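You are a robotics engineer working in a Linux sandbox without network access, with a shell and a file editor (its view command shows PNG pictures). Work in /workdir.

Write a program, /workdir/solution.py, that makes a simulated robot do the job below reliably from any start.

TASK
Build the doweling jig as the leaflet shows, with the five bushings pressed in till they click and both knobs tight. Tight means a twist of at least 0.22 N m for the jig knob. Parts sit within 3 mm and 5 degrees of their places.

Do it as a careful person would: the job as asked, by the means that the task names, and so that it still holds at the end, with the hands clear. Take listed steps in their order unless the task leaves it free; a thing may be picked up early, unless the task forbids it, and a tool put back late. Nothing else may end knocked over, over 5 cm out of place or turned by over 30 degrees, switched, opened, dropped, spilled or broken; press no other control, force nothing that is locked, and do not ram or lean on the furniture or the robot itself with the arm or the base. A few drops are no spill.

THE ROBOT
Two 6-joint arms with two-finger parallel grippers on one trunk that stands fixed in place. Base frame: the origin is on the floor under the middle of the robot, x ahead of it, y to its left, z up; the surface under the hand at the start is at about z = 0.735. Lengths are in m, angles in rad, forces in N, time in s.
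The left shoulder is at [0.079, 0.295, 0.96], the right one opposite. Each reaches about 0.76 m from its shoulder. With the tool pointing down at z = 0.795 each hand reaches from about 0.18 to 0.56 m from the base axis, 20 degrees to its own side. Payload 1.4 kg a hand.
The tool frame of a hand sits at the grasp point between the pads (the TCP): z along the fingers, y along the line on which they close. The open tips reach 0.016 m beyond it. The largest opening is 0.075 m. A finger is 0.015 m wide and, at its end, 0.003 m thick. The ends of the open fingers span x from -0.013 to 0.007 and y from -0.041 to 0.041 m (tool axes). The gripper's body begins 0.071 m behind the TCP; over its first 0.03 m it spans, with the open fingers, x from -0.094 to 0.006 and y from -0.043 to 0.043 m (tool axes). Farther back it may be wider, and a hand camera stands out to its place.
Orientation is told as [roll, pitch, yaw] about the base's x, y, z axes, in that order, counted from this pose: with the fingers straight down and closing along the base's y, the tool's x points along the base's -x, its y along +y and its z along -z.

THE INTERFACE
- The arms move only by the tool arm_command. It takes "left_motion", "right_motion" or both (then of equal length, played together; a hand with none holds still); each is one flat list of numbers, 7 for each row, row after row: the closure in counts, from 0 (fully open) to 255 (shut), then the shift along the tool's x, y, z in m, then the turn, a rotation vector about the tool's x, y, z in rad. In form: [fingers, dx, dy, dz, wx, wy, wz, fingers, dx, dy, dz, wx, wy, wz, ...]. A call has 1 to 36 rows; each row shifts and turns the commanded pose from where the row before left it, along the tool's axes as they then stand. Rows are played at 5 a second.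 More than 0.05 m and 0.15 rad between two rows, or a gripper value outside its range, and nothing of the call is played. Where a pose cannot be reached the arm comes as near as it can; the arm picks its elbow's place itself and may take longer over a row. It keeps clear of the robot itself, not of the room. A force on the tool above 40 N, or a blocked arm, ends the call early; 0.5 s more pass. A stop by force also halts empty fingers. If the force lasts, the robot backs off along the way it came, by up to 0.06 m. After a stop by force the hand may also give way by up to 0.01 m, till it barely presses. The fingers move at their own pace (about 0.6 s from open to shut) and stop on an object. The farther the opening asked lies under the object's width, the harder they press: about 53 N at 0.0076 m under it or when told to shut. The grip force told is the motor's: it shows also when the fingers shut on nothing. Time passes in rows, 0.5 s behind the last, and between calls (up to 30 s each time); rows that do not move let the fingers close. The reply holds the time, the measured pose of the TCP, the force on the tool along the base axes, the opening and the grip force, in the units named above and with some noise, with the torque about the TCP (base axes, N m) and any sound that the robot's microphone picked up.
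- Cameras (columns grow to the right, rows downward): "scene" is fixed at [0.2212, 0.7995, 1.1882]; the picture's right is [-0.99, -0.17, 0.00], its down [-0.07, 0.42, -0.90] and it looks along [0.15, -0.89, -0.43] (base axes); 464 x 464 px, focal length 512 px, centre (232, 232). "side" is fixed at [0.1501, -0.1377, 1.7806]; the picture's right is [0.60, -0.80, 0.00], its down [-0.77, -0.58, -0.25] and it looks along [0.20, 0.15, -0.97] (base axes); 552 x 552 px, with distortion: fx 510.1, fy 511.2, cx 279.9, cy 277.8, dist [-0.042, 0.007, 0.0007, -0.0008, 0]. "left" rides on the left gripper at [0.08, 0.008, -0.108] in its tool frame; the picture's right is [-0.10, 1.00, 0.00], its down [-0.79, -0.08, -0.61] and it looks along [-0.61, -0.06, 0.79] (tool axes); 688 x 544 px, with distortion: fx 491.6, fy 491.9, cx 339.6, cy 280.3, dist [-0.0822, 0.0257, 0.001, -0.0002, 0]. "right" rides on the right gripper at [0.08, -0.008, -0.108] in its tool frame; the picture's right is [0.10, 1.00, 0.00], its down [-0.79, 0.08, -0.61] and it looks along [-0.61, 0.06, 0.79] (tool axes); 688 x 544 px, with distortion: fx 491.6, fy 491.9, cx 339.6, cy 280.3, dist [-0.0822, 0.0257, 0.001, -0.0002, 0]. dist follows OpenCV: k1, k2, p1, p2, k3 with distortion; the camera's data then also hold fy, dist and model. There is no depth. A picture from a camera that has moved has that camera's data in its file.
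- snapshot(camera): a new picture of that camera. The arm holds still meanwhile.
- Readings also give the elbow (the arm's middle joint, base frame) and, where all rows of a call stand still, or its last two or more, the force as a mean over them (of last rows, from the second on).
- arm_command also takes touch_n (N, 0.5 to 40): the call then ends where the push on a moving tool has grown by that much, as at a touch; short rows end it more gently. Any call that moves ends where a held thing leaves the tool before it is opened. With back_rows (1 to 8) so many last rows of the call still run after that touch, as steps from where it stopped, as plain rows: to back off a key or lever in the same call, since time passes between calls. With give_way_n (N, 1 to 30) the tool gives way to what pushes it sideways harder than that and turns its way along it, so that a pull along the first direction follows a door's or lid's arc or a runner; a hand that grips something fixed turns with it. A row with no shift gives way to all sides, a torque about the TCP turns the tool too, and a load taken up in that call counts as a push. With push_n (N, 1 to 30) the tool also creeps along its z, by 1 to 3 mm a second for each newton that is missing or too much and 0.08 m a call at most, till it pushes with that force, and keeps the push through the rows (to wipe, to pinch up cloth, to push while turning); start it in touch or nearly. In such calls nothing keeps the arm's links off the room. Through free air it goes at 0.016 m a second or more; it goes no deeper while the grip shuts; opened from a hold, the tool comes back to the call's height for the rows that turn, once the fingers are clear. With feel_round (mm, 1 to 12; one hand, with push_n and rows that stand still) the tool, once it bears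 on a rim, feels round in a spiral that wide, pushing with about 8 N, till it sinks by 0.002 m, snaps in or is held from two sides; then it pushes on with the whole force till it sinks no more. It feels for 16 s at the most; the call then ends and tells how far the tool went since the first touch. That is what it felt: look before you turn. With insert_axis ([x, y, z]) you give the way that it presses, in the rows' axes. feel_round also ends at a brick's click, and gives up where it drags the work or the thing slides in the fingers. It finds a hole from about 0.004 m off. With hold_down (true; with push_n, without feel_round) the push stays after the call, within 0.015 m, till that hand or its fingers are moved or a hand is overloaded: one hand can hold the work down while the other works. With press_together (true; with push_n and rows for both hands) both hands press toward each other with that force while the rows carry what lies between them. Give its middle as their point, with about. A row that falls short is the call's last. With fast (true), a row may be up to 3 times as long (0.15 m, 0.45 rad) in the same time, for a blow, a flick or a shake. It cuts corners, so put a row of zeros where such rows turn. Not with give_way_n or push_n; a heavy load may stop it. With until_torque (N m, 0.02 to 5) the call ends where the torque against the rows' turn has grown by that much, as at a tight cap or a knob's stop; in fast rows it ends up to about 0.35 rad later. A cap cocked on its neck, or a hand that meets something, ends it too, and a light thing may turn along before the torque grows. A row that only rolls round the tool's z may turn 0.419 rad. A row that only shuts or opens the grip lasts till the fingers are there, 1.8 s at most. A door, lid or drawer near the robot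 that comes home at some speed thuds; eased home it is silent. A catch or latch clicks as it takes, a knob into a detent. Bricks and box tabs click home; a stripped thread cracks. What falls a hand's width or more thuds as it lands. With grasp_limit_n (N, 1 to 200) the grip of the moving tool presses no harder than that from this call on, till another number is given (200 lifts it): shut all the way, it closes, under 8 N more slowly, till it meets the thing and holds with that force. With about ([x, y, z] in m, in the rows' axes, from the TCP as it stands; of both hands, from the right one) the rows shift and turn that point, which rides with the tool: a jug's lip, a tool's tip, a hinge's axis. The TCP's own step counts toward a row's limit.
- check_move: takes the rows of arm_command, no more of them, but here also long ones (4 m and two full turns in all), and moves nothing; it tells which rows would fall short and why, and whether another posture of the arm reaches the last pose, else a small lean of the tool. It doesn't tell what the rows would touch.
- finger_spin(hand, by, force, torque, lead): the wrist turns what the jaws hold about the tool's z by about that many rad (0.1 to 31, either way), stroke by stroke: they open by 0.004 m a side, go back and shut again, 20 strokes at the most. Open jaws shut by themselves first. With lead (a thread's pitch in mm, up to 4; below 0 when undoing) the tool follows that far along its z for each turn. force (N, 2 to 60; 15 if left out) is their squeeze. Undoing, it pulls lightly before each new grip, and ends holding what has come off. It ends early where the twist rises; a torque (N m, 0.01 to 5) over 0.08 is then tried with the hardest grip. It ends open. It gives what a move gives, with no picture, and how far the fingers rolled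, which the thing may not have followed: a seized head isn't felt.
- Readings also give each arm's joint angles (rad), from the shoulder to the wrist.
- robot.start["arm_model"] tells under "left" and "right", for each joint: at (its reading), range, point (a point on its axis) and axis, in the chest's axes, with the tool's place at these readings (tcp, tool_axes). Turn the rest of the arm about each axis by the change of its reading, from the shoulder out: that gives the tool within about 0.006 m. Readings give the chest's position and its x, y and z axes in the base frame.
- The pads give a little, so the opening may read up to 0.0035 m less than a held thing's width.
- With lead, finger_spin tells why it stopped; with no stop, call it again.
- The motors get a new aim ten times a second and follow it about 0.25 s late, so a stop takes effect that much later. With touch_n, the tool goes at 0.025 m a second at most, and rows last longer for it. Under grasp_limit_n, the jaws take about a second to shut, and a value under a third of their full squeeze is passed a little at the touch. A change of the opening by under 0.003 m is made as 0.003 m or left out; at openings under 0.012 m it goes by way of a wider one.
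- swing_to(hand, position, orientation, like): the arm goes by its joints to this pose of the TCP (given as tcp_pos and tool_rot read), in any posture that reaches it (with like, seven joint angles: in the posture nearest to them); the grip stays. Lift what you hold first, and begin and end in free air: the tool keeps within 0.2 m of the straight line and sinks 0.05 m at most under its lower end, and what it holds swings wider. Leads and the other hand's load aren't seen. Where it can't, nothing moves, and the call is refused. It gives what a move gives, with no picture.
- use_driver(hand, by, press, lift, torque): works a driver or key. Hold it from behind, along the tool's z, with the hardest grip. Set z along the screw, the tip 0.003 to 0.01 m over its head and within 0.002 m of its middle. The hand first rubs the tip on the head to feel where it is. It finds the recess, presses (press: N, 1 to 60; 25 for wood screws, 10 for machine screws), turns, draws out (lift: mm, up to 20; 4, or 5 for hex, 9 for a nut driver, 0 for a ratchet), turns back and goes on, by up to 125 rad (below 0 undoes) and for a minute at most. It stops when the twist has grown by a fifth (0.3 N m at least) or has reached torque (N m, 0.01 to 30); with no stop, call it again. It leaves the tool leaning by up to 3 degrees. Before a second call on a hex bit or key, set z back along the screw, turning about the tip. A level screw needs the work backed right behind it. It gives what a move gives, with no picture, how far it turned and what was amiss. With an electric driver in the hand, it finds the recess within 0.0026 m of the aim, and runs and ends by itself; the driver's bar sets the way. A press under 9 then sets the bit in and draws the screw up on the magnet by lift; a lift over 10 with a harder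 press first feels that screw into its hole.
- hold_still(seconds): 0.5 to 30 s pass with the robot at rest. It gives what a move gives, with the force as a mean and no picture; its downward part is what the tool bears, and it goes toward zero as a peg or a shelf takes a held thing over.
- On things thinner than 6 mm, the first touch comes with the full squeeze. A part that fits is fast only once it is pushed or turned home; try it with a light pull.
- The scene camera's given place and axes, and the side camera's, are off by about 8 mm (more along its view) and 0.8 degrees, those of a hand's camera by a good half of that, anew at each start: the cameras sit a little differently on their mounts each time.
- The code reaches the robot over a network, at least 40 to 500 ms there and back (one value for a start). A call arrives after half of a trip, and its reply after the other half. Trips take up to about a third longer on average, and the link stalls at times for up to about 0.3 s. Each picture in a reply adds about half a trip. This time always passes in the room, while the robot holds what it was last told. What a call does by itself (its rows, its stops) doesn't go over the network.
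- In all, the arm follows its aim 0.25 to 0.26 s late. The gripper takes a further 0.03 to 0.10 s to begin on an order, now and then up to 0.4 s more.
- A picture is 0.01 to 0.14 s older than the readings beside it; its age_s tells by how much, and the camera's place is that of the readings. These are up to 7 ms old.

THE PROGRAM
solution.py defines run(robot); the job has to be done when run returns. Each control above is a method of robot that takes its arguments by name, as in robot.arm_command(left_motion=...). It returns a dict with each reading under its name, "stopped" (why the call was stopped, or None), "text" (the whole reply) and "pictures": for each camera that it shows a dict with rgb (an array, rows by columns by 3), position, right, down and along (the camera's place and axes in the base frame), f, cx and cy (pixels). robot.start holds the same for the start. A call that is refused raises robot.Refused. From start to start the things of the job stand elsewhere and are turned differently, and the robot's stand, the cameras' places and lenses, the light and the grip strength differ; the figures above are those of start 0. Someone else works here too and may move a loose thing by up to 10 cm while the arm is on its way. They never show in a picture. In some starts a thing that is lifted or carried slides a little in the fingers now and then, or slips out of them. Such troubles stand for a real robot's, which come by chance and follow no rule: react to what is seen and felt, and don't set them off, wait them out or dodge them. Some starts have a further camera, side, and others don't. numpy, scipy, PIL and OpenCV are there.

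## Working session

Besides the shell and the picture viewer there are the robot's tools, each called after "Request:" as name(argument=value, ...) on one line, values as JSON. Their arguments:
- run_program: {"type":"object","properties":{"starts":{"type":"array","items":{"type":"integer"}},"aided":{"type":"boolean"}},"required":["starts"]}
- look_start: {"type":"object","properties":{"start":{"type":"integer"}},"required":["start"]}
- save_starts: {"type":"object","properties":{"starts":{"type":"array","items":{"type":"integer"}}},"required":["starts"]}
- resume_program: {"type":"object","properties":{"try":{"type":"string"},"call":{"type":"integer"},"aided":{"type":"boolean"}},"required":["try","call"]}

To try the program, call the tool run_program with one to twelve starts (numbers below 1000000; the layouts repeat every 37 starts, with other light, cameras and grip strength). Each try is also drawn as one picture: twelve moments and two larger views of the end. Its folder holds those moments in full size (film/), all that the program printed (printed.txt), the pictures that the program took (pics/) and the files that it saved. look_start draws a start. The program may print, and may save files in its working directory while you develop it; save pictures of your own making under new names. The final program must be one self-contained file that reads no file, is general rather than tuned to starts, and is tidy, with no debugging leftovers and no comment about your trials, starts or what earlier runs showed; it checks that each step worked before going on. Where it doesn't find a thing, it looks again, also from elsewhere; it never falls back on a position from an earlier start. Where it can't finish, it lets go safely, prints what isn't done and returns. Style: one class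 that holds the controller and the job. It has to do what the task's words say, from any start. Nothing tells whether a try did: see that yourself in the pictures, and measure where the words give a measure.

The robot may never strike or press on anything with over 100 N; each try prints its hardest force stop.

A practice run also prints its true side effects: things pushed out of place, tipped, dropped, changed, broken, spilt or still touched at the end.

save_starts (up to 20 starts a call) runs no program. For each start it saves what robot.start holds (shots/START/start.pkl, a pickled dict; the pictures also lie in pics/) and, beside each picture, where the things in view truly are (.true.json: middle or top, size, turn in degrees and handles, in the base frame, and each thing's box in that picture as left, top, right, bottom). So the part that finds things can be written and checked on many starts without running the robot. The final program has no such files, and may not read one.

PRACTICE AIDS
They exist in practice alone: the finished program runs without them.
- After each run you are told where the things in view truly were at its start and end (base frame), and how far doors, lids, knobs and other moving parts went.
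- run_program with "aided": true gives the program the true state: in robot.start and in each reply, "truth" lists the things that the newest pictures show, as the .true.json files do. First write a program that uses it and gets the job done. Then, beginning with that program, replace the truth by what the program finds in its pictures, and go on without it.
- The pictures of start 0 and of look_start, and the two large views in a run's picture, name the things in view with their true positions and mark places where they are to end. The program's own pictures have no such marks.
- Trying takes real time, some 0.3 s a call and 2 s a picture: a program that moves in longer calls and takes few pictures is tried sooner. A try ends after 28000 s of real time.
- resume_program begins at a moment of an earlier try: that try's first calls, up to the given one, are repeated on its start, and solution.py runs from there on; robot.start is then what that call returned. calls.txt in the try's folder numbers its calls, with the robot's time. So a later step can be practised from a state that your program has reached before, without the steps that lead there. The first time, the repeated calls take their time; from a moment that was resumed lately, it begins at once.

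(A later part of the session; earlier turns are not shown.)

```bash
cd /workdir && ls dev tmp runs | head -150 && wc -l dev/*.py && cat mk.sh && tail -3 tmp/mem.txt
```

```text
dev:
a_geom.py
b_shapes.py
base.py
c_parts.py
d_image.py
e1.py
e2.py
e3.py
e_class.py
f_find.py
g_move.py
h_plan.py
i_act.py
j_job.py
lab.py
shapefit.py
vis0.py
x_bias.py
x_full.py
x_hyst.py
x_probe.py
x_servo.py
x_survey.py
x_try.py
z_dev.py

runs:
003_start6
004_start6
005_start43
005_start6
006_start3
007_start0
007_start1
007_start13
007_start17
007_start20
007_start27
007_start29
007_start3
007_start30
007_start35
007_start36
007_start8
008_start1
008_start6
009_start6
010_start14
011_start14
012_start14
013_start14
014_start14
015_start14
016_start14
017_start0
017_start1
017_start14
017_start20
018_start14
018_start2
018_start5
018_start9
019_start10
019_start11
019_start12
019_start15
019_start16
019_start18
019_start19
019_start21
019_start22
019_start23
019_start4
019_start7
020_start11
020_start22

tmp:
T.pkl
a.png
a.txt
b.txt
b1.py
c1.py
c2.py
c3.py
c4.py
c5.py
cal1.py
cal_005_start6.pkl
crop.py
d1.pkl
d2.pkl
data
db.npy
db.py
db2.py
dev_ctx4
dev_ctx5
dev_ctx6
dev_ctx7
dev_ctx8
dims.py
e1.py
e70.py
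e71.py
e72.py
e73.py
e74.py
e75.py
e76.py
e77.py
e78.py
ed.py
ev.py
ev_a_0.pkl
ev_a_1.pkl
ev_all_0.pkl
ev_all_1.pkl
ev_b_0.pkl
ev_b_1.pkl
ev_base_0.pkl
ev_base_1.pkl
ev_c_0.pkl
ev_c_1.pkl
ev_d_0.pkl
ev_d_1.pkl
ev_n7_0.pkl
ev_n7_1.pkl
evf.py
evr.sh
evs.py
evv.py
fe.py
fing.py
fing2.py
fit.py
fit2.py
fl.py
held.py
held2.py
hfit.py
hover.py
hy.py
jumps.py
lay.py
lay2.py
lead.py
m.png
   169 dev/a_geom.py
   124 dev/b_shapes.py
    72 dev/base.py
   219 dev/c_parts.py
   168 dev/d_image.py
    15 dev/e1.py
    30 dev/e2.py
    31 dev/e3.py
   265 dev/e_class.py
   217 dev/f_find.py
   160 dev/g_move.py
   117 dev/h_plan.py
   384 dev/i_act.py
   104 dev/j_job.py
    73 dev/lab.py
    40 dev/shapefit.py
   102 dev/vis0.py
     5 dev/x_bias.py
     6 dev/x_full.py
    12 dev/x_hyst.py
    16 dev/x_probe.py
    26 dev/x_servo.py
    14 dev/x_survey.py
    53 dev/x_try.py
   126 dev/z_dev.py
  2548 total
#!/bin/bash
# mk.sh [x_name]: core + dev helpers + experiment
cd /workdir; cat dev/[a-m]_*.py dev/z_dev.py dev/$1.py > solution.py; python3 -m py_compile solution.py
07:29:26 377 0.36
07:30:26 367 0.20
07:31:26 580 0.50
```

```bash
cd /workdir && cat dev/a_geom.py dev/b_shapes.py dev/c_parts.py
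```

```text
from contextlib import suppress
from copy import deepcopy
from itertools import product
from types import SimpleNamespace as Record

import cv2
import numpy as np
from scipy.spatial.transform import Rotation

MM = 1e-3
DEG = np.pi / 180
UP = np.array([0.0, 0.0, 1.0])
TABLE = 0.735
HANDS = ("left", "right")
SIDE = {"left": 1.0, "right": -1.0}

# ---------------------------------------------------------------- poses (4 x 4)


def rot_x(a):
    c, s = np.cos(a), np.sin(a)
    return np.array([[1, 0, 0], [0, c, -s], [0, s, c]])


def rot_y(a):
    c, s = np.cos(a), np.sin(a)
    return np.array([[c, 0, s], [0, 1, 0], [-s, 0, c]])


def rot_z(a):
    c, s = np.cos(a), np.sin(a)
    return np.array([[c, -s, 0], [s, c, 0], [0, 0, 1]])


def rot(vector):
    return cv2.Rodrigues(np.asarray(vector, float))[0]


def rot_vector(matrix):
    return Rotation.from_matrix(matrix).as_rotvec()


def pose(position=(0, 0, 0), axes=np.eye(3)):
    out = np.eye(4)
    out[:3, :3], out[:3, 3] = axes, position
    return out


def inverse(frame):
    return pose(-frame[:3, :3].T @ frame[:3, 3], frame[:3, :3].T)


def place(frame, points):
    return np.asarray(points) @ frame[:3, :3].T + frame[:3, 3]


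def local(frame, points):
    return (np.asarray(points) - frame[:3, 3]) @ frame[:3, :3]


def shifted(frame, offset):
    return pose(frame[:3, 3] + offset, frame[:3, :3])


def twisted(frame, twist):
    """The frame shifted by twist[:3] and turned about its own origin by twist[3:]."""
    return pose(frame[:3, 3] + twist[:3], rot(twist[3:]) @ frame[:3, :3])


def turned(frame, centre, angle):
    """The frame turned about the vertical through a point."""
    return pose(centre, rot_z(angle)) @ shifted(frame, -np.asarray(centre))


def twist_between(a, b):
    return np.r_[b[:3, 3] - a[:3, 3], rot_vector(b[:3, :3] @ a[:3, :3].T)]


def heading(vector):
    return np.arctan2(vector[1], vector[0])


def wrap(angle, period=2 * np.pi):
    return (angle + period / 2) % period - period / 2


def norm(vector):
    return float(np.linalg.norm(vector))


# ---------------------------------------------------------------- the arms

DOWN = np.diag([-1.0, 1.0, -1.0])
LINKS = np.array([[20, 0, 0], [0, 0, 264], [245, 0, 60], [0, 0, -74], [0, 0, 0], [-44, 0, -166.3]]) * MM
JOINT_LOW = np.array([-2.5, -1.535, -1.535, -3.106, -1.535, -2.059])
JOINT_HIGH = np.array([2.5, 2.059, 1.483, -0.035, 1.535, 2.059])
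STIFFNESS = np.array([80, 80, 80, 10, 10, 10])
FOREARM, ELBOW_BEND = np.hypot(0.245, 0.06), np.arctan2(0.245, 0.06)


def shoulder(hand):
    return np.array([0.06, 0.3 * SIDE[hand], 0.96])


def chain(hand, joints, trunk=np.eye(4)):
    """The tool's pose, and a point on and the direction of each joint's axis."""
    at, axes, points, directions = place(trunk, shoulder(hand)), trunk[:3, :3], [], []
    for turn, axis, angle, link in zip((rot_z, rot_y, rot_y, rot_y, rot_x, rot_z), (2, 1, 1, 1, 0, 2), joints, LINKS):
        axes = axes @ turn(angle)
        points.append(at)
        directions.append(axes[:, axis])
        at = at + axes @ link
    return pose(at, axes @ DOWN), np.array(points), np.array(directions)


def solve_joints(hand, tools):
    """Elbow-up joint angles for one or many tool poses; past its reach the arm is stretched out."""
    axes = tools[..., :3, :3] @ DOWN
    x, y, z = np.moveaxis(tools[..., :3, 3] - axes @ LINKS[5] - shoulder(hand), -1, 0)
    swing = np.arctan2(y, x)
    cos, sin = np.cos(swing)[..., None], np.sin(swing)[..., None]
    ahead, aside = cos * axes[..., 0, :] + sin * axes[..., 1, :], cos * axes[..., 1, :] - sin * axes[..., 0, :]
    pitch = np.arctan2(ahead[..., 2], axes[..., 2, 2])
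    out, up, upper = np.hypot(x, y) - LINKS[0, 0] - LINKS[3, 2] * np.sin(pitch), z - LINKS[3, 2] * np.cos(pitch), LINKS[1, 2]
    bend = np.arccos(np.clip((out**2 + up**2 - upper**2 - FOREARM**2) / (2 * upper * FOREARM), -1, 1))
    lift = np.arctan2(out, up) - np.arctan2(FOREARM * np.sin(bend), upper + FOREARM * np.cos(bend))
    elbow = bend - ELBOW_BEND
    return np.stack([swing, lift, elbow, pitch - lift - elbow, np.arcsin(np.clip(-aside[..., 2], -1, 1)),
                     np.arctan2(aside[..., 0], aside[..., 1])], -1)


def joint_margin(joints):
    """How far (rad) each posture is from a joint's end or a stretched elbow."""
    return np.minimum(np.minimum(joints - JOINT_LOW, JOINT_HIGH - joints).min(-1), 0.5 * (joints[..., 2] + ELBOW_BEND - 0.25))


def within_range(hand, tool):
    return chain(hand, np.clip(solve_joints(hand, tool), JOINT_LOW + 0.05, JOINT_HIGH - 0.05))[0]


# An arm's calibration: 6 joint zero errors, the camera's shift and turn on its mount, 5 gains for the sag
# of the joints under the arm's weight, the play that the 6 joints have taken up, and the trunk's shift and lean.
MOUNT, PLAY, TRUNK = slice(6, 12), slice(17, 23), slice(23, 29)
JOINT_PLAY = np.array([0.15, 0.08, 0.1, 0.2, 0.2, 0.25]) * DEG
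CALIBRATION_MEAN = np.r_[np.zeros(12), np.array([0.04, 0.2, 0.25, 0.25, 0.3]) * DEG, np.zeros(12)]
CALIBRATION_SPREAD = np.r_[np.full(6, 2.2 * DEG), np.full(3, 5.5 * MM), np.full(3, 0.45 * DEG),
                           np.array([0.03, 0.1, 0.1, 0.2, 0.2]) * DEG, JOINT_PLAY,
                           np.full(3, 0.8 * MM), np.full(3, 0.15 * DEG)]
SHARED_SPREAD = np.r_[np.zeros(TRUNK.start + 2), 3 * MM, 1.2 * DEG, 1.2 * DEG, 0]
CHEST = pose((0, 0, 0.96))


def error_basis(hand, joints):
    """The matrix that turns a calibration into the joints' errors in this posture."""
    tool, points, directions = chain(hand, joints)
    weights = ((points[1] + points[2]) / 2, 11.8), ((points[2] + points[3]) / 2, 9.8), (points[3], 4.4), \
        (points[4], 3.9), (place(tool, (-0.044, 0, -0.11)), 6.9)
    load = [sum(w * ((at[0] - points[j, 0]) * directions[j, 1] - (at[1] - points[j, 1]) * directions[j, 0])
                for at, w in weights[j - 1:]) for j in (1, 3, 4)]
    basis = np.eye(6, TRUNK.stop) + np.eye(6, TRUNK.stop, PLAY.start)
    basis[[1, 3, 4, 3, 4], 12 + np.arange(5)] = load[0], np.tanh(load[1] / 0.1), np.tanh(load[2] / 0.1), *load[1:]
    return basis


def screws(at, axes):
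    """Shifts along and turns about these axes through a point, as motions (v, w) of the base frame."""
    return np.block([[axes, np.cross(at, axes.T).T], [np.zeros((3, 3)), axes]])


# ---------------------------------------------------------------- shapes (given in mm)


def block(length, width, bottom, top):
    return Record(kind="block", low=np.array([-length / 2, -width / 2, bottom]) * MM,
                  high=np.array([length / 2, width / 2, top]) * MM)


def drum(diameter, bottom, top, x=0, y=0, rims=(True, True), lobes=0):
    return Record(kind="drum", at=np.array([x, y]) * MM, radius=diameter / 2 * MM, bottom=bottom * MM, top=top * MM,
                  rims=rims, lobes=lobes * MM)


def ring(diameter, z, x=0, y=0, facing=1):
    return Record(kind="ring", at=np.array([x, y]) * MM, radius=diameter / 2 * MM, z=z * MM, facing=facing)


def outline(shape, eye, step):
    """Points and tangents of the edges of a shape that face the eye, all in the shape's frame."""
    points, tangents = [], []

    def line(a, b):
        count = max(2, int(norm(b - a) / step))
        points.append(a + (np.arange(count)[:, None] + 0.5) / count * (b - a))
        tangents.append(np.tile((b - a) / norm(b - a), (count, 1)))

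    for solid in shape:
        if solid.kind == "block":
            ends = np.array([solid.low, solid.high])
            faces = np.array([eye < solid.low, eye > solid.high])
            for a, b, c in (0, 1, 2), (1, 2, 0), (2, 0, 1):
                for i, j in np.ndindex(2, 2):
                    if faces[i, b] or faces[j, c]:
                        edge = ends.copy()
                        edge[:, b], edge[:, c] = ends[i, b], ends[j, c]
                        line(*edge)
            continue
        angle = np.linspace(0, 2 * np.pi, max(12, int(7 * solid.radius / step)), endpoint=False)
        out, along = np.c_[np.cos(angle), np.sin(angle), 0 * angle], np.c_[-np.sin(angle), np.cos(angle), 0 * angle]
        if solid.kind == "ring":
            if (eye[2] - solid.z) * solid.facing > 0.2 * norm(eye - (*solid.at, solid.z)):
                points.append(out * solid.radius + (*solid.at, solid.z))
                tangents.append(along)
            continue
        radius = solid.radius + solid.lobes * np.cos(5 * angle)[:, None]
        along = along * radius - out * 5 * solid.lobes * np.sin(5 * angle)[:, None]
        rim, along = out * radius + (*solid.at, 0), along / np.linalg.norm(along, axis=1, keepdims=True)
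        wall = (eye[0] - rim[:, 0]) * along[:, 1] > (eye[1] - rim[:, 1]) * along[:, 0]
        for z, cap, drawn in zip((solid.bottom, solid.top), (eye[2] < solid.bottom, eye[2] > solid.top), solid.rims):
            if drawn:
                points.append(rim[wall | cap] + z * UP)
                tangents.append(along[wall | cap])
        away = eye[:2] - solid.at
        if not solid.lobes and norm(away) > 0.25 * abs(eye[2] - solid.top) + solid.radius:
            for a in heading(away) + np.array([-1, 1]) * np.arccos(solid.radius / norm(away)):
                foot = solid.at + solid.radius * np.array([np.cos(a), np.sin(a)])
                line(np.r_[foot, solid.bottom], np.r_[foot, solid.top])
    return np.vstack(points), np.vstack(tangents)


def edges_from(shape, eye, step):
    """The part of the outline that the shape itself does not hide, evenly spaced as the eye sees it."""
    points, tangents = outline(shape, eye, step)
    kept = np.flatnonzero(~crossed(shape, points, eye))
    sights = (points[kept] - eye) / np.linalg.norm(points[kept] - eye, axis=1, keepdims=True)
    crowd = np.exp((sights @ sights.T - 1) / (0.45 * step / norm(eye))**2).sum(1)
    kept = kept[np.diff(np.floor(np.cumsum(np.minimum(1.2 / crowd, 1))), prepend=0) > 0]
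    return points[kept], tangents[kept]


def points_on(shape):
    return np.vstack([outline(shape, eye, 0.008)[0] for eye in (UP, -UP)])


def corners_of(solid):
    """Points whose hull is a block or a drum."""
    if solid.kind == "block":
        return np.array(list(product(*zip(solid.low, solid.high))))
    angle = np.arange(20) * np.pi / 10
    rim = solid.at + (solid.radius + solid.lobes * np.cos(5 * angle))[:, None] * np.c_[np.cos(angle), np.sin(angle)]
    return np.c_[np.tile(rim, (2, 1)), np.repeat((solid.bottom, solid.top), len(rim))]


def crossed(shape, points, eye, grow=-0.4 * MM):
    """Which of the lines of sight from these points to the eye pass through the shape."""
    sight = eye - points
    sight[abs(sight) < 1e-9] = 1e-9
    hit = np.zeros(len(points), bool)
    for solid in shape:
        if solid.kind == "block":
            a, b = (solid.low - grow - points) / sight, (solid.high + grow - points) / sight
            enter, leave = np.minimum(a, b).max(1), np.maximum(a, b).min(1)
        elif solid.kind == "drum":
            a, b = (solid.bottom - grow - points[:, 2]) / sight[:, 2], (solid.top + grow - points[:, 2]) / sight[:, 2]
            off, flat = points[:, :2] - solid.at, sight[:, :2]
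            square = (flat**2).sum(1)
            middle = -(off * flat).sum(1) / square
            radius = solid.radius + grow
            if solid.lobes:
                where = off + flat * b[:, None]
                radius = radius + solid.lobes * np.cos(5 * np.arctan2(where[:, 1], where[:, 0]))
            half = np.sqrt(np.maximum(middle**2 - ((off**2).sum(1) - radius**2) / square, 0))
            enter, leave = np.maximum(np.minimum(a, b), middle - half), np.minimum(np.maximum(a, b), middle + half)
        else:
            continue
        hit |= np.minimum(leave, 1) > np.maximum(enter, 0) + 1e-7
    return hit


def distance_to(shape, points):
    """Distance from each point to the shape (negative inside)."""
    best = np.full(len(points), np.inf)
    for solid in shape:
        if solid.kind == "block":
            gap = np.maximum(solid.low - points, points - solid.high)
        elif solid.kind == "drum":
            gap = np.c_[np.hypot(*(points[:, :2] - solid.at).T) - solid.radius - solid.lobes,
                        np.maximum(solid.bottom - points[:, 2], points[:, 2] - solid.top)]
        else:
            continue
        best = np.minimum(best, np.linalg.norm(np.maximum(gap, 0), axis=1) + np.minimum(gap.max(1), 0))
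    return best


# ---------------------------------------------------------------- the jig and the gripper

BED_TOP, BAR_TOP, STUD_TOP, STUD_X, STUD_Y = 32, 92, 109, 110, -7.5
HEAD, SHANK = 10, 17
PEGS = (-55, 28.5), (55, 28.5), (-70, -1.5), (-70, -27.5)


def bushing(head, shank, bore):
    return [drum(head, 0, HEAD - 0.7, rims=(True, False)), drum(shank, 1.5 - SHANK, 0, rims=(False, True)),
            drum(shank - 1.6, -SHANK, 0.5 - SHANK, rims=(True, False)), drum(head - 1.4, HEAD - 0.7, HEAD, rims=(False, True)),
            ring(bore + 1.4, HEAD), ring(bore, -SHANK, facing=-1)]


SHAPES = {
    "bed": [block(279.2, 109.1, 4.3, BED_TOP - 0.3)]
    + [drum(7.8, *span, x, STUD_Y) for x in (-STUD_X, STUD_X) for span in ((BED_TOP, BAR_TOP), (BAR_TOP, STUD_TOP))]
    + [drum(8, BED_TOP, BED_TOP + 10, x, y, rims=(True, False)) for x, y in PEGS],
    "holder": [block(124, 84, 0, 26)],
    "leaflet": [block(100, 450, 0, 305)],
    "bar": [block(259.8, 37.9, 0, 19.9)] + [ring(d, 20, x) for x, d in
                                      ((-110, 9.1), (-62, 11.4), (-33, 14.4), (0, 17.4), (33, 14.4), (62, 11.4), (110, 9.1))],
    "fence": [block(169.7, 19.8, 0, 31.9)],
    "stop": [block(47.8, 21.8, 0, 27.8)],
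    "spacer": [drum(29.9, 0, 39.9), ring(8.9, 39.9), ring(8.9, 0, facing=-1)],
    "washer": [drum(25.9, 0, 8), ring(8.7, 8), ring(8.7, 0, facing=-1)],
    "knob": [drum(35.2, 13.3, 25.6, lobes=2.75), drum(21.5, 0, 13.3)],
    "small bushing": bushing(16.9, 10.8, 6.2),
    "medium bushing": bushing(19.9, 13.8, 8.2),
    "large bushing": bushing(22.9, 16.8, 10.2),
}

RADIUS = {kind: np.linalg.norm(points_on(shape), axis=1).max() for kind, shape in SHAPES.items()}
HEADS = {"small bushing": 17, "medium bushing": 20, "large bushing": 23}
FOOTPRINTS = {"bar": (0.262, 0.04), "holder": (0.126, 0.086), "fence": (0.172, 0.026)}
# The ranges of each kind's lightness, redness and yellowness against the bench.
COLOURS = {
    "bar": (0.1, 0.7, -0.08, 0.1, -0.05, 0.2), "holder": (0, 0.5, -0.05, 0.25, 0.15, 0.45),
    "fence": (-1.2, -0.25, 0.15, 0.45, 0.1, 0.4), "stop": (-0.9, -0.05, 0.4, 0.8, 0.1, 0.4),
    "spacer": (-0.55, 0.05, 0.17, 0.45, 0.42, 0.9), "washer": (-0.4, 0.7, -0.06, 0.07, -0.06, 0.1),
    "knob": (-1.3, -0.15, -0.05, 0.1, -0.05, 0.13), "small bushing": (-0.8, 0.3, 0.05, 0.33, 0.2, 1.5),
    "medium bushing": (-0.45, 0.6, -0.05, 0.08, -0.05, 0.12), "large bushing": (-1.8, -0.6, -0.08, 0.08, -0.13, 0.06),
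}
PLINTH = [block(360, 860, 792, 857)]

# A finger in the tool's frame (mm): for each z, how far its back lies outside of its pad, and the x of its heel.
FINGER_Z = np.array([-56, -50, -30, -13, 0, 5, 10, 16])
FINGER_BACK = np.array([22, 21.74, 13.45, 6.4, 4.09, 3.26, 2.42, 0.38])
FINGER_HEEL = np.array([-70, -64, -45.56, -30.1, -19.8, -15.94, -11.1, -5.35])
FINGER_FRONT, FINGER_TIP = 7, 16
OPEN = 0.075


def finger_corners(width, side):
    y = side * (width / 2 / MM + np.r_[FINGER_BACK, 0 * FINGER_Z, 0 * FINGER_Z])
    return np.c_[np.r_[np.full(2 * len(FINGER_Z), FINGER_FRONT), FINGER_HEEL], y, np.tile(FINGER_Z, 3)] * MM


def finger_edges(width):
    """Points and tangents of the edges of the open fingers that the hand's camera sees."""
    back, heel = np.linspace(13, -48, 30), np.linspace(15, -28, 22)
    lines = [np.c_[FINGER_FRONT + 0 * back, np.interp(back, FINGER_Z, FINGER_BACK), back],
             np.c_[np.interp(heel, FINGER_Z, FINGER_HEEL), np.interp(heel, [-30, -10, 5], [1.58, 0.32, 0]), heel],
             np.linspace((4, 0, FINGER_TIP), (-5, 0, FINGER_TIP), 6)]
    lines = [(line * MM + (0, width / 2, 0)) * (1, side, 1) for line in lines for side in (-1, 1)]
    return np.vstack(lines), np.vstack([np.gradient(line, axis=0) for line in lines])


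def gripper_points(width):
    """Points on the hand in the tool's frame, and the room that each of them needs."""
    z = np.array([16, 11, 5, -3, -12, -22, -33, -45, -56])
    back, heel = np.interp(z, FINGER_Z, FINGER_BACK), np.interp(z, FINGER_Z, FINGER_HEEL)
    finger = np.vstack([np.c_[FINGER_FRONT + share * (heel - FINGER_FRONT), width / 2 / MM + out * back, z]
                        for share, out in ((0, 0), (0, 1), (0.33, 0.8), (0.67, 0.6), (1, 0.2))])
    finger = np.vstack([finger, [(x, width / 2 / MM + out, -63) for x in (-94, -78) for out in (4, 22)]])
    palm = [(x, y, -71) for x in np.linspace(-82, 7, 6) for y in np.linspace(-43, 43, 6)]
    sides = [(x, y, -95) for x in (-82, -38, 7) for y in (-43, 43)] + [(-82, 0, -112), (20, 0, -122), (45, 0, -122)]
    camera = [(x, y, z) for x, z in ((70, -115), (90, -101), (104, -120), (85, -134)) for y in (-20, 0, 20)]
    wrist = [(-44 + r * np.cos(a), r * np.sin(a), z) for a in np.arange(8) * np.pi / 4 for r, z in ((30, -135), (80, -195))]
    groups = finger, finger * (1, -1, 1), palm, sides, camera, wrist
    slack = 2 * [np.interp(finger[:, 2], (-56, -12, 16), (7, 3, 1.5))] + [np.full(len(group), 10) for group in groups[2:]]
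    return np.vstack(groups) * MM, np.concatenate(slack) * MM


def grips(width, height, pad, floor, turns=(0, 180), leans=range(-50, 36, 5), offsets=(0,), rolls=(0,), least=-3):
    """Ways to hold a part (mm and degrees), as the tool's pose in the part's frame: the pad's point (x, z) lies
    at this height on the part's axis, or higher if the fingertips would be below the floor. A block may be taken with
    the hand rolled about its length; it then tips into line with the pads as they close. In a good grip the
    opening reads at least so much less than the width."""
    hold, take, cost = [], [], []
    for turn, lean, offset, roll in product(turns, leans, offsets, rolls):
        axes = rot_z(turn * DEG) @ rot_y(lean * DEG) @ DOWN
        at = (offset, 0, height) - axes @ (pad[0], 0, pad[1])
        at[2] = max(at[2], floor - min(axes[2] @ (x, 0, FINGER_TIP) for x in (FINGER_FRONT, FINGER_HEEL[-1])))
        middle = pose((0, 0, height * MM))
        hold.append(pose(at * MM, axes))
        take.append(middle @ pose(axes=rot_x(roll * DEG)) @ inverse(middle) @ hold[-1])
        cost.append((offset / 40)**2 + abs(roll) / 8)
    return Record(width=np.full(len(hold), width * MM), least=np.full(len(hold), least * MM), firm=np.full(len(hold), True),
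                  hold=np.array(hold), take=np.array(take), cost=np.array(cost))


def showing_ends(grip, half, top):
    """Makes those grips on a long part dear in which the hand's camera sees neither of its ends."""
    sights = np.array([local(hold, np.array([(-half, 0, top), (half, 0, top)]) * MM) for hold in grip.hold]) - (0.08, 0, -0.108)
    grip.cost += np.clip((abs(np.arctan2(-sights[..., 0], sights[..., 2]) / DEG - 30).min(1) - 13) / 3, 0, 2.5)
    return grip


def rest(grip=None, height=0, tip=0, centre=0, step=360, period=360):
    """A way to lie on the bench, tipped about the own y: its frame, the turns about the vertical that look different,
    and its grips. A tipped part keeps the grips that come from above, drawn back as far as the bench demands."""
    frame = pose((-centre * MM, 0, TABLE + height * MM), rot_y(tip * DEG))
    if tip:
        tools = frame @ grip.hold
        tips = np.array([(x * MM, side * (grip.width[0] / 2 + GAP + MM), FINGER_TIP * MM)
                         for x in (FINGER_FRONT, FINGER_HEEL[-1]) for side in (-1, 1)])
        back = np.maximum(TABLE + MM - tools[:, 2, 3] - (tools[:, 2, :3] @ tips.T).min(1), 0) / np.maximum(-tools[:, 2, 2], 0.01)
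        grip.hold[:, :3, 3] -= back[:, None] * grip.hold[:, :3, 2]
        grip.take, grip.cost = grip.hold, 3 * abs(tools[:, 2, 1]) + back / (2 * MM)
        kept = (back < 2.3 * MM) & (tools[:, 2, 2] < -0.35) & (abs(tools[:, 2, 1]) < 0.55)
        grip = Record(**{name: values[kept] for name, values in vars(grip).items()})
    return Record(frame=frame, turns=wrap(np.arange(0, period, step), period) * DEG, grip=grip)


def upside_down(width, height, top, turns, period):
    """On its head. The hand cannot turn the part quite onto its side; it is let go short of that, and tips over."""
    leans, alike = np.array([-50, -45, -40, -35, 35, 40]), [wrap(turn - side, period) + side for side in (0, 180) for turn in turns]
    way = rest(grips(width, height, (0.5, 12), -99, np.tile(turns, 2), 180 + leans), top, 180, 0, 12, period)
    way.grip.hold = grips(width, height, (0.5, 12), -99, alike, 180 + 1.5 * leans).hold
    return way


def bushing_rests(head):
    """On its side, on its shank and on its head. On its side it is taken square across the head or, only to move it,
    askew or from end to end."""
    side = rest(grips(head, 5, (0.5, 11.5), -9, ACROSS, ANY_LEAN, least=0.5), 0.491 * head, 79, -3.5, 15)
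    for width, x, turns in (head + 3, 8.5, (15, 30, 150, 165)), (29, 0, (60, 75, 90, 105, 120)):
        loose = grips(width, 5, (0.5, 12), 1.5, np.r_[turns, np.add(turns, 180)])
        loose.hold = loose.take = inverse(side.frame) @ pose((x * MM, 0, TABLE)) @ loose.hold
        loose.cost, loose.firm = loose.cost + 1, ~loose.firm
        side.grip = Record(**{name: np.concatenate([values, getattr(loose, name)]) for name, values in vars(side.grip).items()})
    return [side, rest(grips(head, 5, (0.5, 10), -9, ALL_ROUND), SHANK), upside_down(head - 6, -8, HEAD, ALL_ROUND, 1)]


GAP, LET_GO, HOVER, SWEEP = 4 * MM, 3 * MM, 45 * MM, 2.5 * MM
DEAR, DETOUR = 4.0, 1.5
ALL_ROUND, ACROSS, LOBES = range(0, 360, 15), np.add.outer((0, 180), range(-30, 31, 10)).ravel(), range(18, 360, 36)
ANY_LEAN, ROLLS = range(-180, 180, 5), (0, -6, 6, -12, 12, -18, 18, -25, 25)
# The ways in which each kind can rest, the usual one first.
RESTS = {
    "bar": [rest(grips(38, 11, (-2, 8), 2.5, offsets=(0, -16, 16, -47, 47)), step=15, period=180)],
    "fence": [rest(showing_ends(grips(20, 22, (-2, 6), 9, offsets=(0, -20, 20, -40, 40), rolls=ROLLS), 85, 32), step=15, period=180)],
    "stop": [rest(grips(22, 19, (-2, 7), 8, rolls=ROLLS), step=12, period=180)],
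    "spacer": [rest(grips(30, 27, (-2, 6), 12, ALL_ROUND)), rest(grips(30, 24, (-1, 9), -99, ACROSS, ANY_LEAN), 15, 90, 20, 15, 180)],
    "washer": [rest(grips(26, 4, (0.5, 12), 1.5, ALL_ROUND))],
    "knob": [rest(grips(38, 20, (-1, 8), 8, LOBES), step=12, period=72),
             *(rest(grips(38, 20, (-1, 8), -99, LOBES, ANY_LEAN), height, tip, -15, 15) for height, tip in ((16.8, -90), (9.9, -67))),
             upside_down(21.5, 5, 25.6, LOBES, 72)],
    **{kind: bushing_rests(head) for kind, head in HEADS.items()},
}
RESTS["large bushing"].insert(0, RESTS["large bushing"].pop(1))
KNOB_HOLDS = grips(38, 20, (-1, 8), 8, (0,), range(-40, 31, 10)).hold
PITCH, TIGHT, ARC_STEP = 1.25 * MM, 0.45, 6 * DEG
# The spread of a held part's pose in the tool's frame: as it was taken, after a slide, and after a long one.
HOLD_SPREADS = np.array([[0.8, 0.4, 0.8, 0.4, 0.5, 0.4], [3, 0.5, 3, 1, 8, 1], [6, 1, 6, 4, 20, 4]]) * np.repeat([MM, DEG], 3)


def laid_out(way, spot):
    """The frames of a thing that rests this way over a spot (x, y, height above the bench)."""
    return np.array([pose(spot, rot_z(turn)) @ way.frame for turn in way.turns])


def rest_of(part):
    return max(RESTS[part.kind], key=lambda way: way.frame[2, :3] @ part.frame[2, :3])


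def leading_points(kind):
    """The points of a part that first meet its hole, pegs or studs."""
    if kind in ("bar", "fence", "stop"):
        return np.array([(0.75 * RADIUS[kind] * side, 0, 0) for side in (-1, 1)])
    return np.array([(0, 0, -SHANK * MM * (kind in HEADS))])


def facing(spot, yaws, leans):
    """Poses of the tool at a spot, for all these turns and leans (degrees)."""
    return np.array([pose(spot, rot_z(yaw * DEG) @ rot_y(lean * DEG) @ DOWN) for yaw, lean in product(yaws, leans)])


def new_seat(kind, x, y, z, entry, turns=ALL_ROUND, proud=0):
    """A part's place in the bed's frame (mm), from how far above it is guided, its equally good turns, and how much
    higher it rests till it is pressed or screwed home."""
    return Record(kind=kind, frames=np.array([pose(np.array([x, y, z]) * MM, rot_z(turn * DEG)) for turn in turns]),
                  entry=entry * MM, proud=proud * MM, part=None, frame=None, done=False)


def seats():
    """The places of the parts, in the order of the leaflet."""
    ends = -STUD_X, STUD_X
    return [new_seat("stop", -70, -14.5, BED_TOP, 14, (90, 270)), new_seat("fence", 0, 28.5, BED_TOP, 14, (0, 180)),
            *(new_seat("spacer", x, STUD_Y, BED_TOP, STUD_TOP - BED_TOP) for x in ends),
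            new_seat("bar", 0, STUD_Y, BAR_TOP - 20, STUD_TOP - BAR_TOP + 20, (0, 180)),
            *(new_seat(size + " bushing", x, STUD_Y, BAR_TOP, SHANK, proud=2) for size, x in
              (("small", -62), ("medium", -33), ("large", 0), ("medium", 33), ("small", 62))),
            *(new_seat("washer", x, STUD_Y, BAR_TOP, STUD_TOP - BAR_TOP) for x in ends),
            *(new_seat("knob", x, STUD_Y, BAR_TOP + 8, STUD_TOP - BAR_TOP - 8, range(0, 360, 12), 7) for x in ends)]


# Where the hands go to look over the bench: x, y, z, lean and turn.
LOOKOUTS = {
    "left": ((0.35, 0.33, 1.01, -0.35, -1.3), (0.4, 0.31, 0.98, 0.15, -1.3), (0.36, 0.19, 1.03, -0.3, -1.3),
             (0.36, 0.09, 1.01, -0.15, -1.2), (0.46, 0.08, 0.97, -0.25, 0.1), (0.45, 0.16, 0.99, 0.3, 1.6)),
    "right": ((0.42, -0.39, 0.98, -0.25, 1.3), (0.44, -0.29, 0.98, -0.15, 1.4), (0.42, -0.16, 1.0, 0.25, -1.6),
              (0.46, -0.27, 0.97, -0.05, -1.6), (0.39, -0.41, 0.97, 0.05, -1.7), (0.39, -0.39, 0.99, 0.25, -1.9)),
}
SURVEY_OFFSETS = (0, 0, 0), (-0.04, 0.04, 0.02), (-0.02, -0.05, 0.03), (0.03, 0.02, -0.02)
MIDDLE = np.array([0.46, -0.14, TABLE])
SURE, LIKELY, FAINT = 0.52, 0.42, 0.28
```

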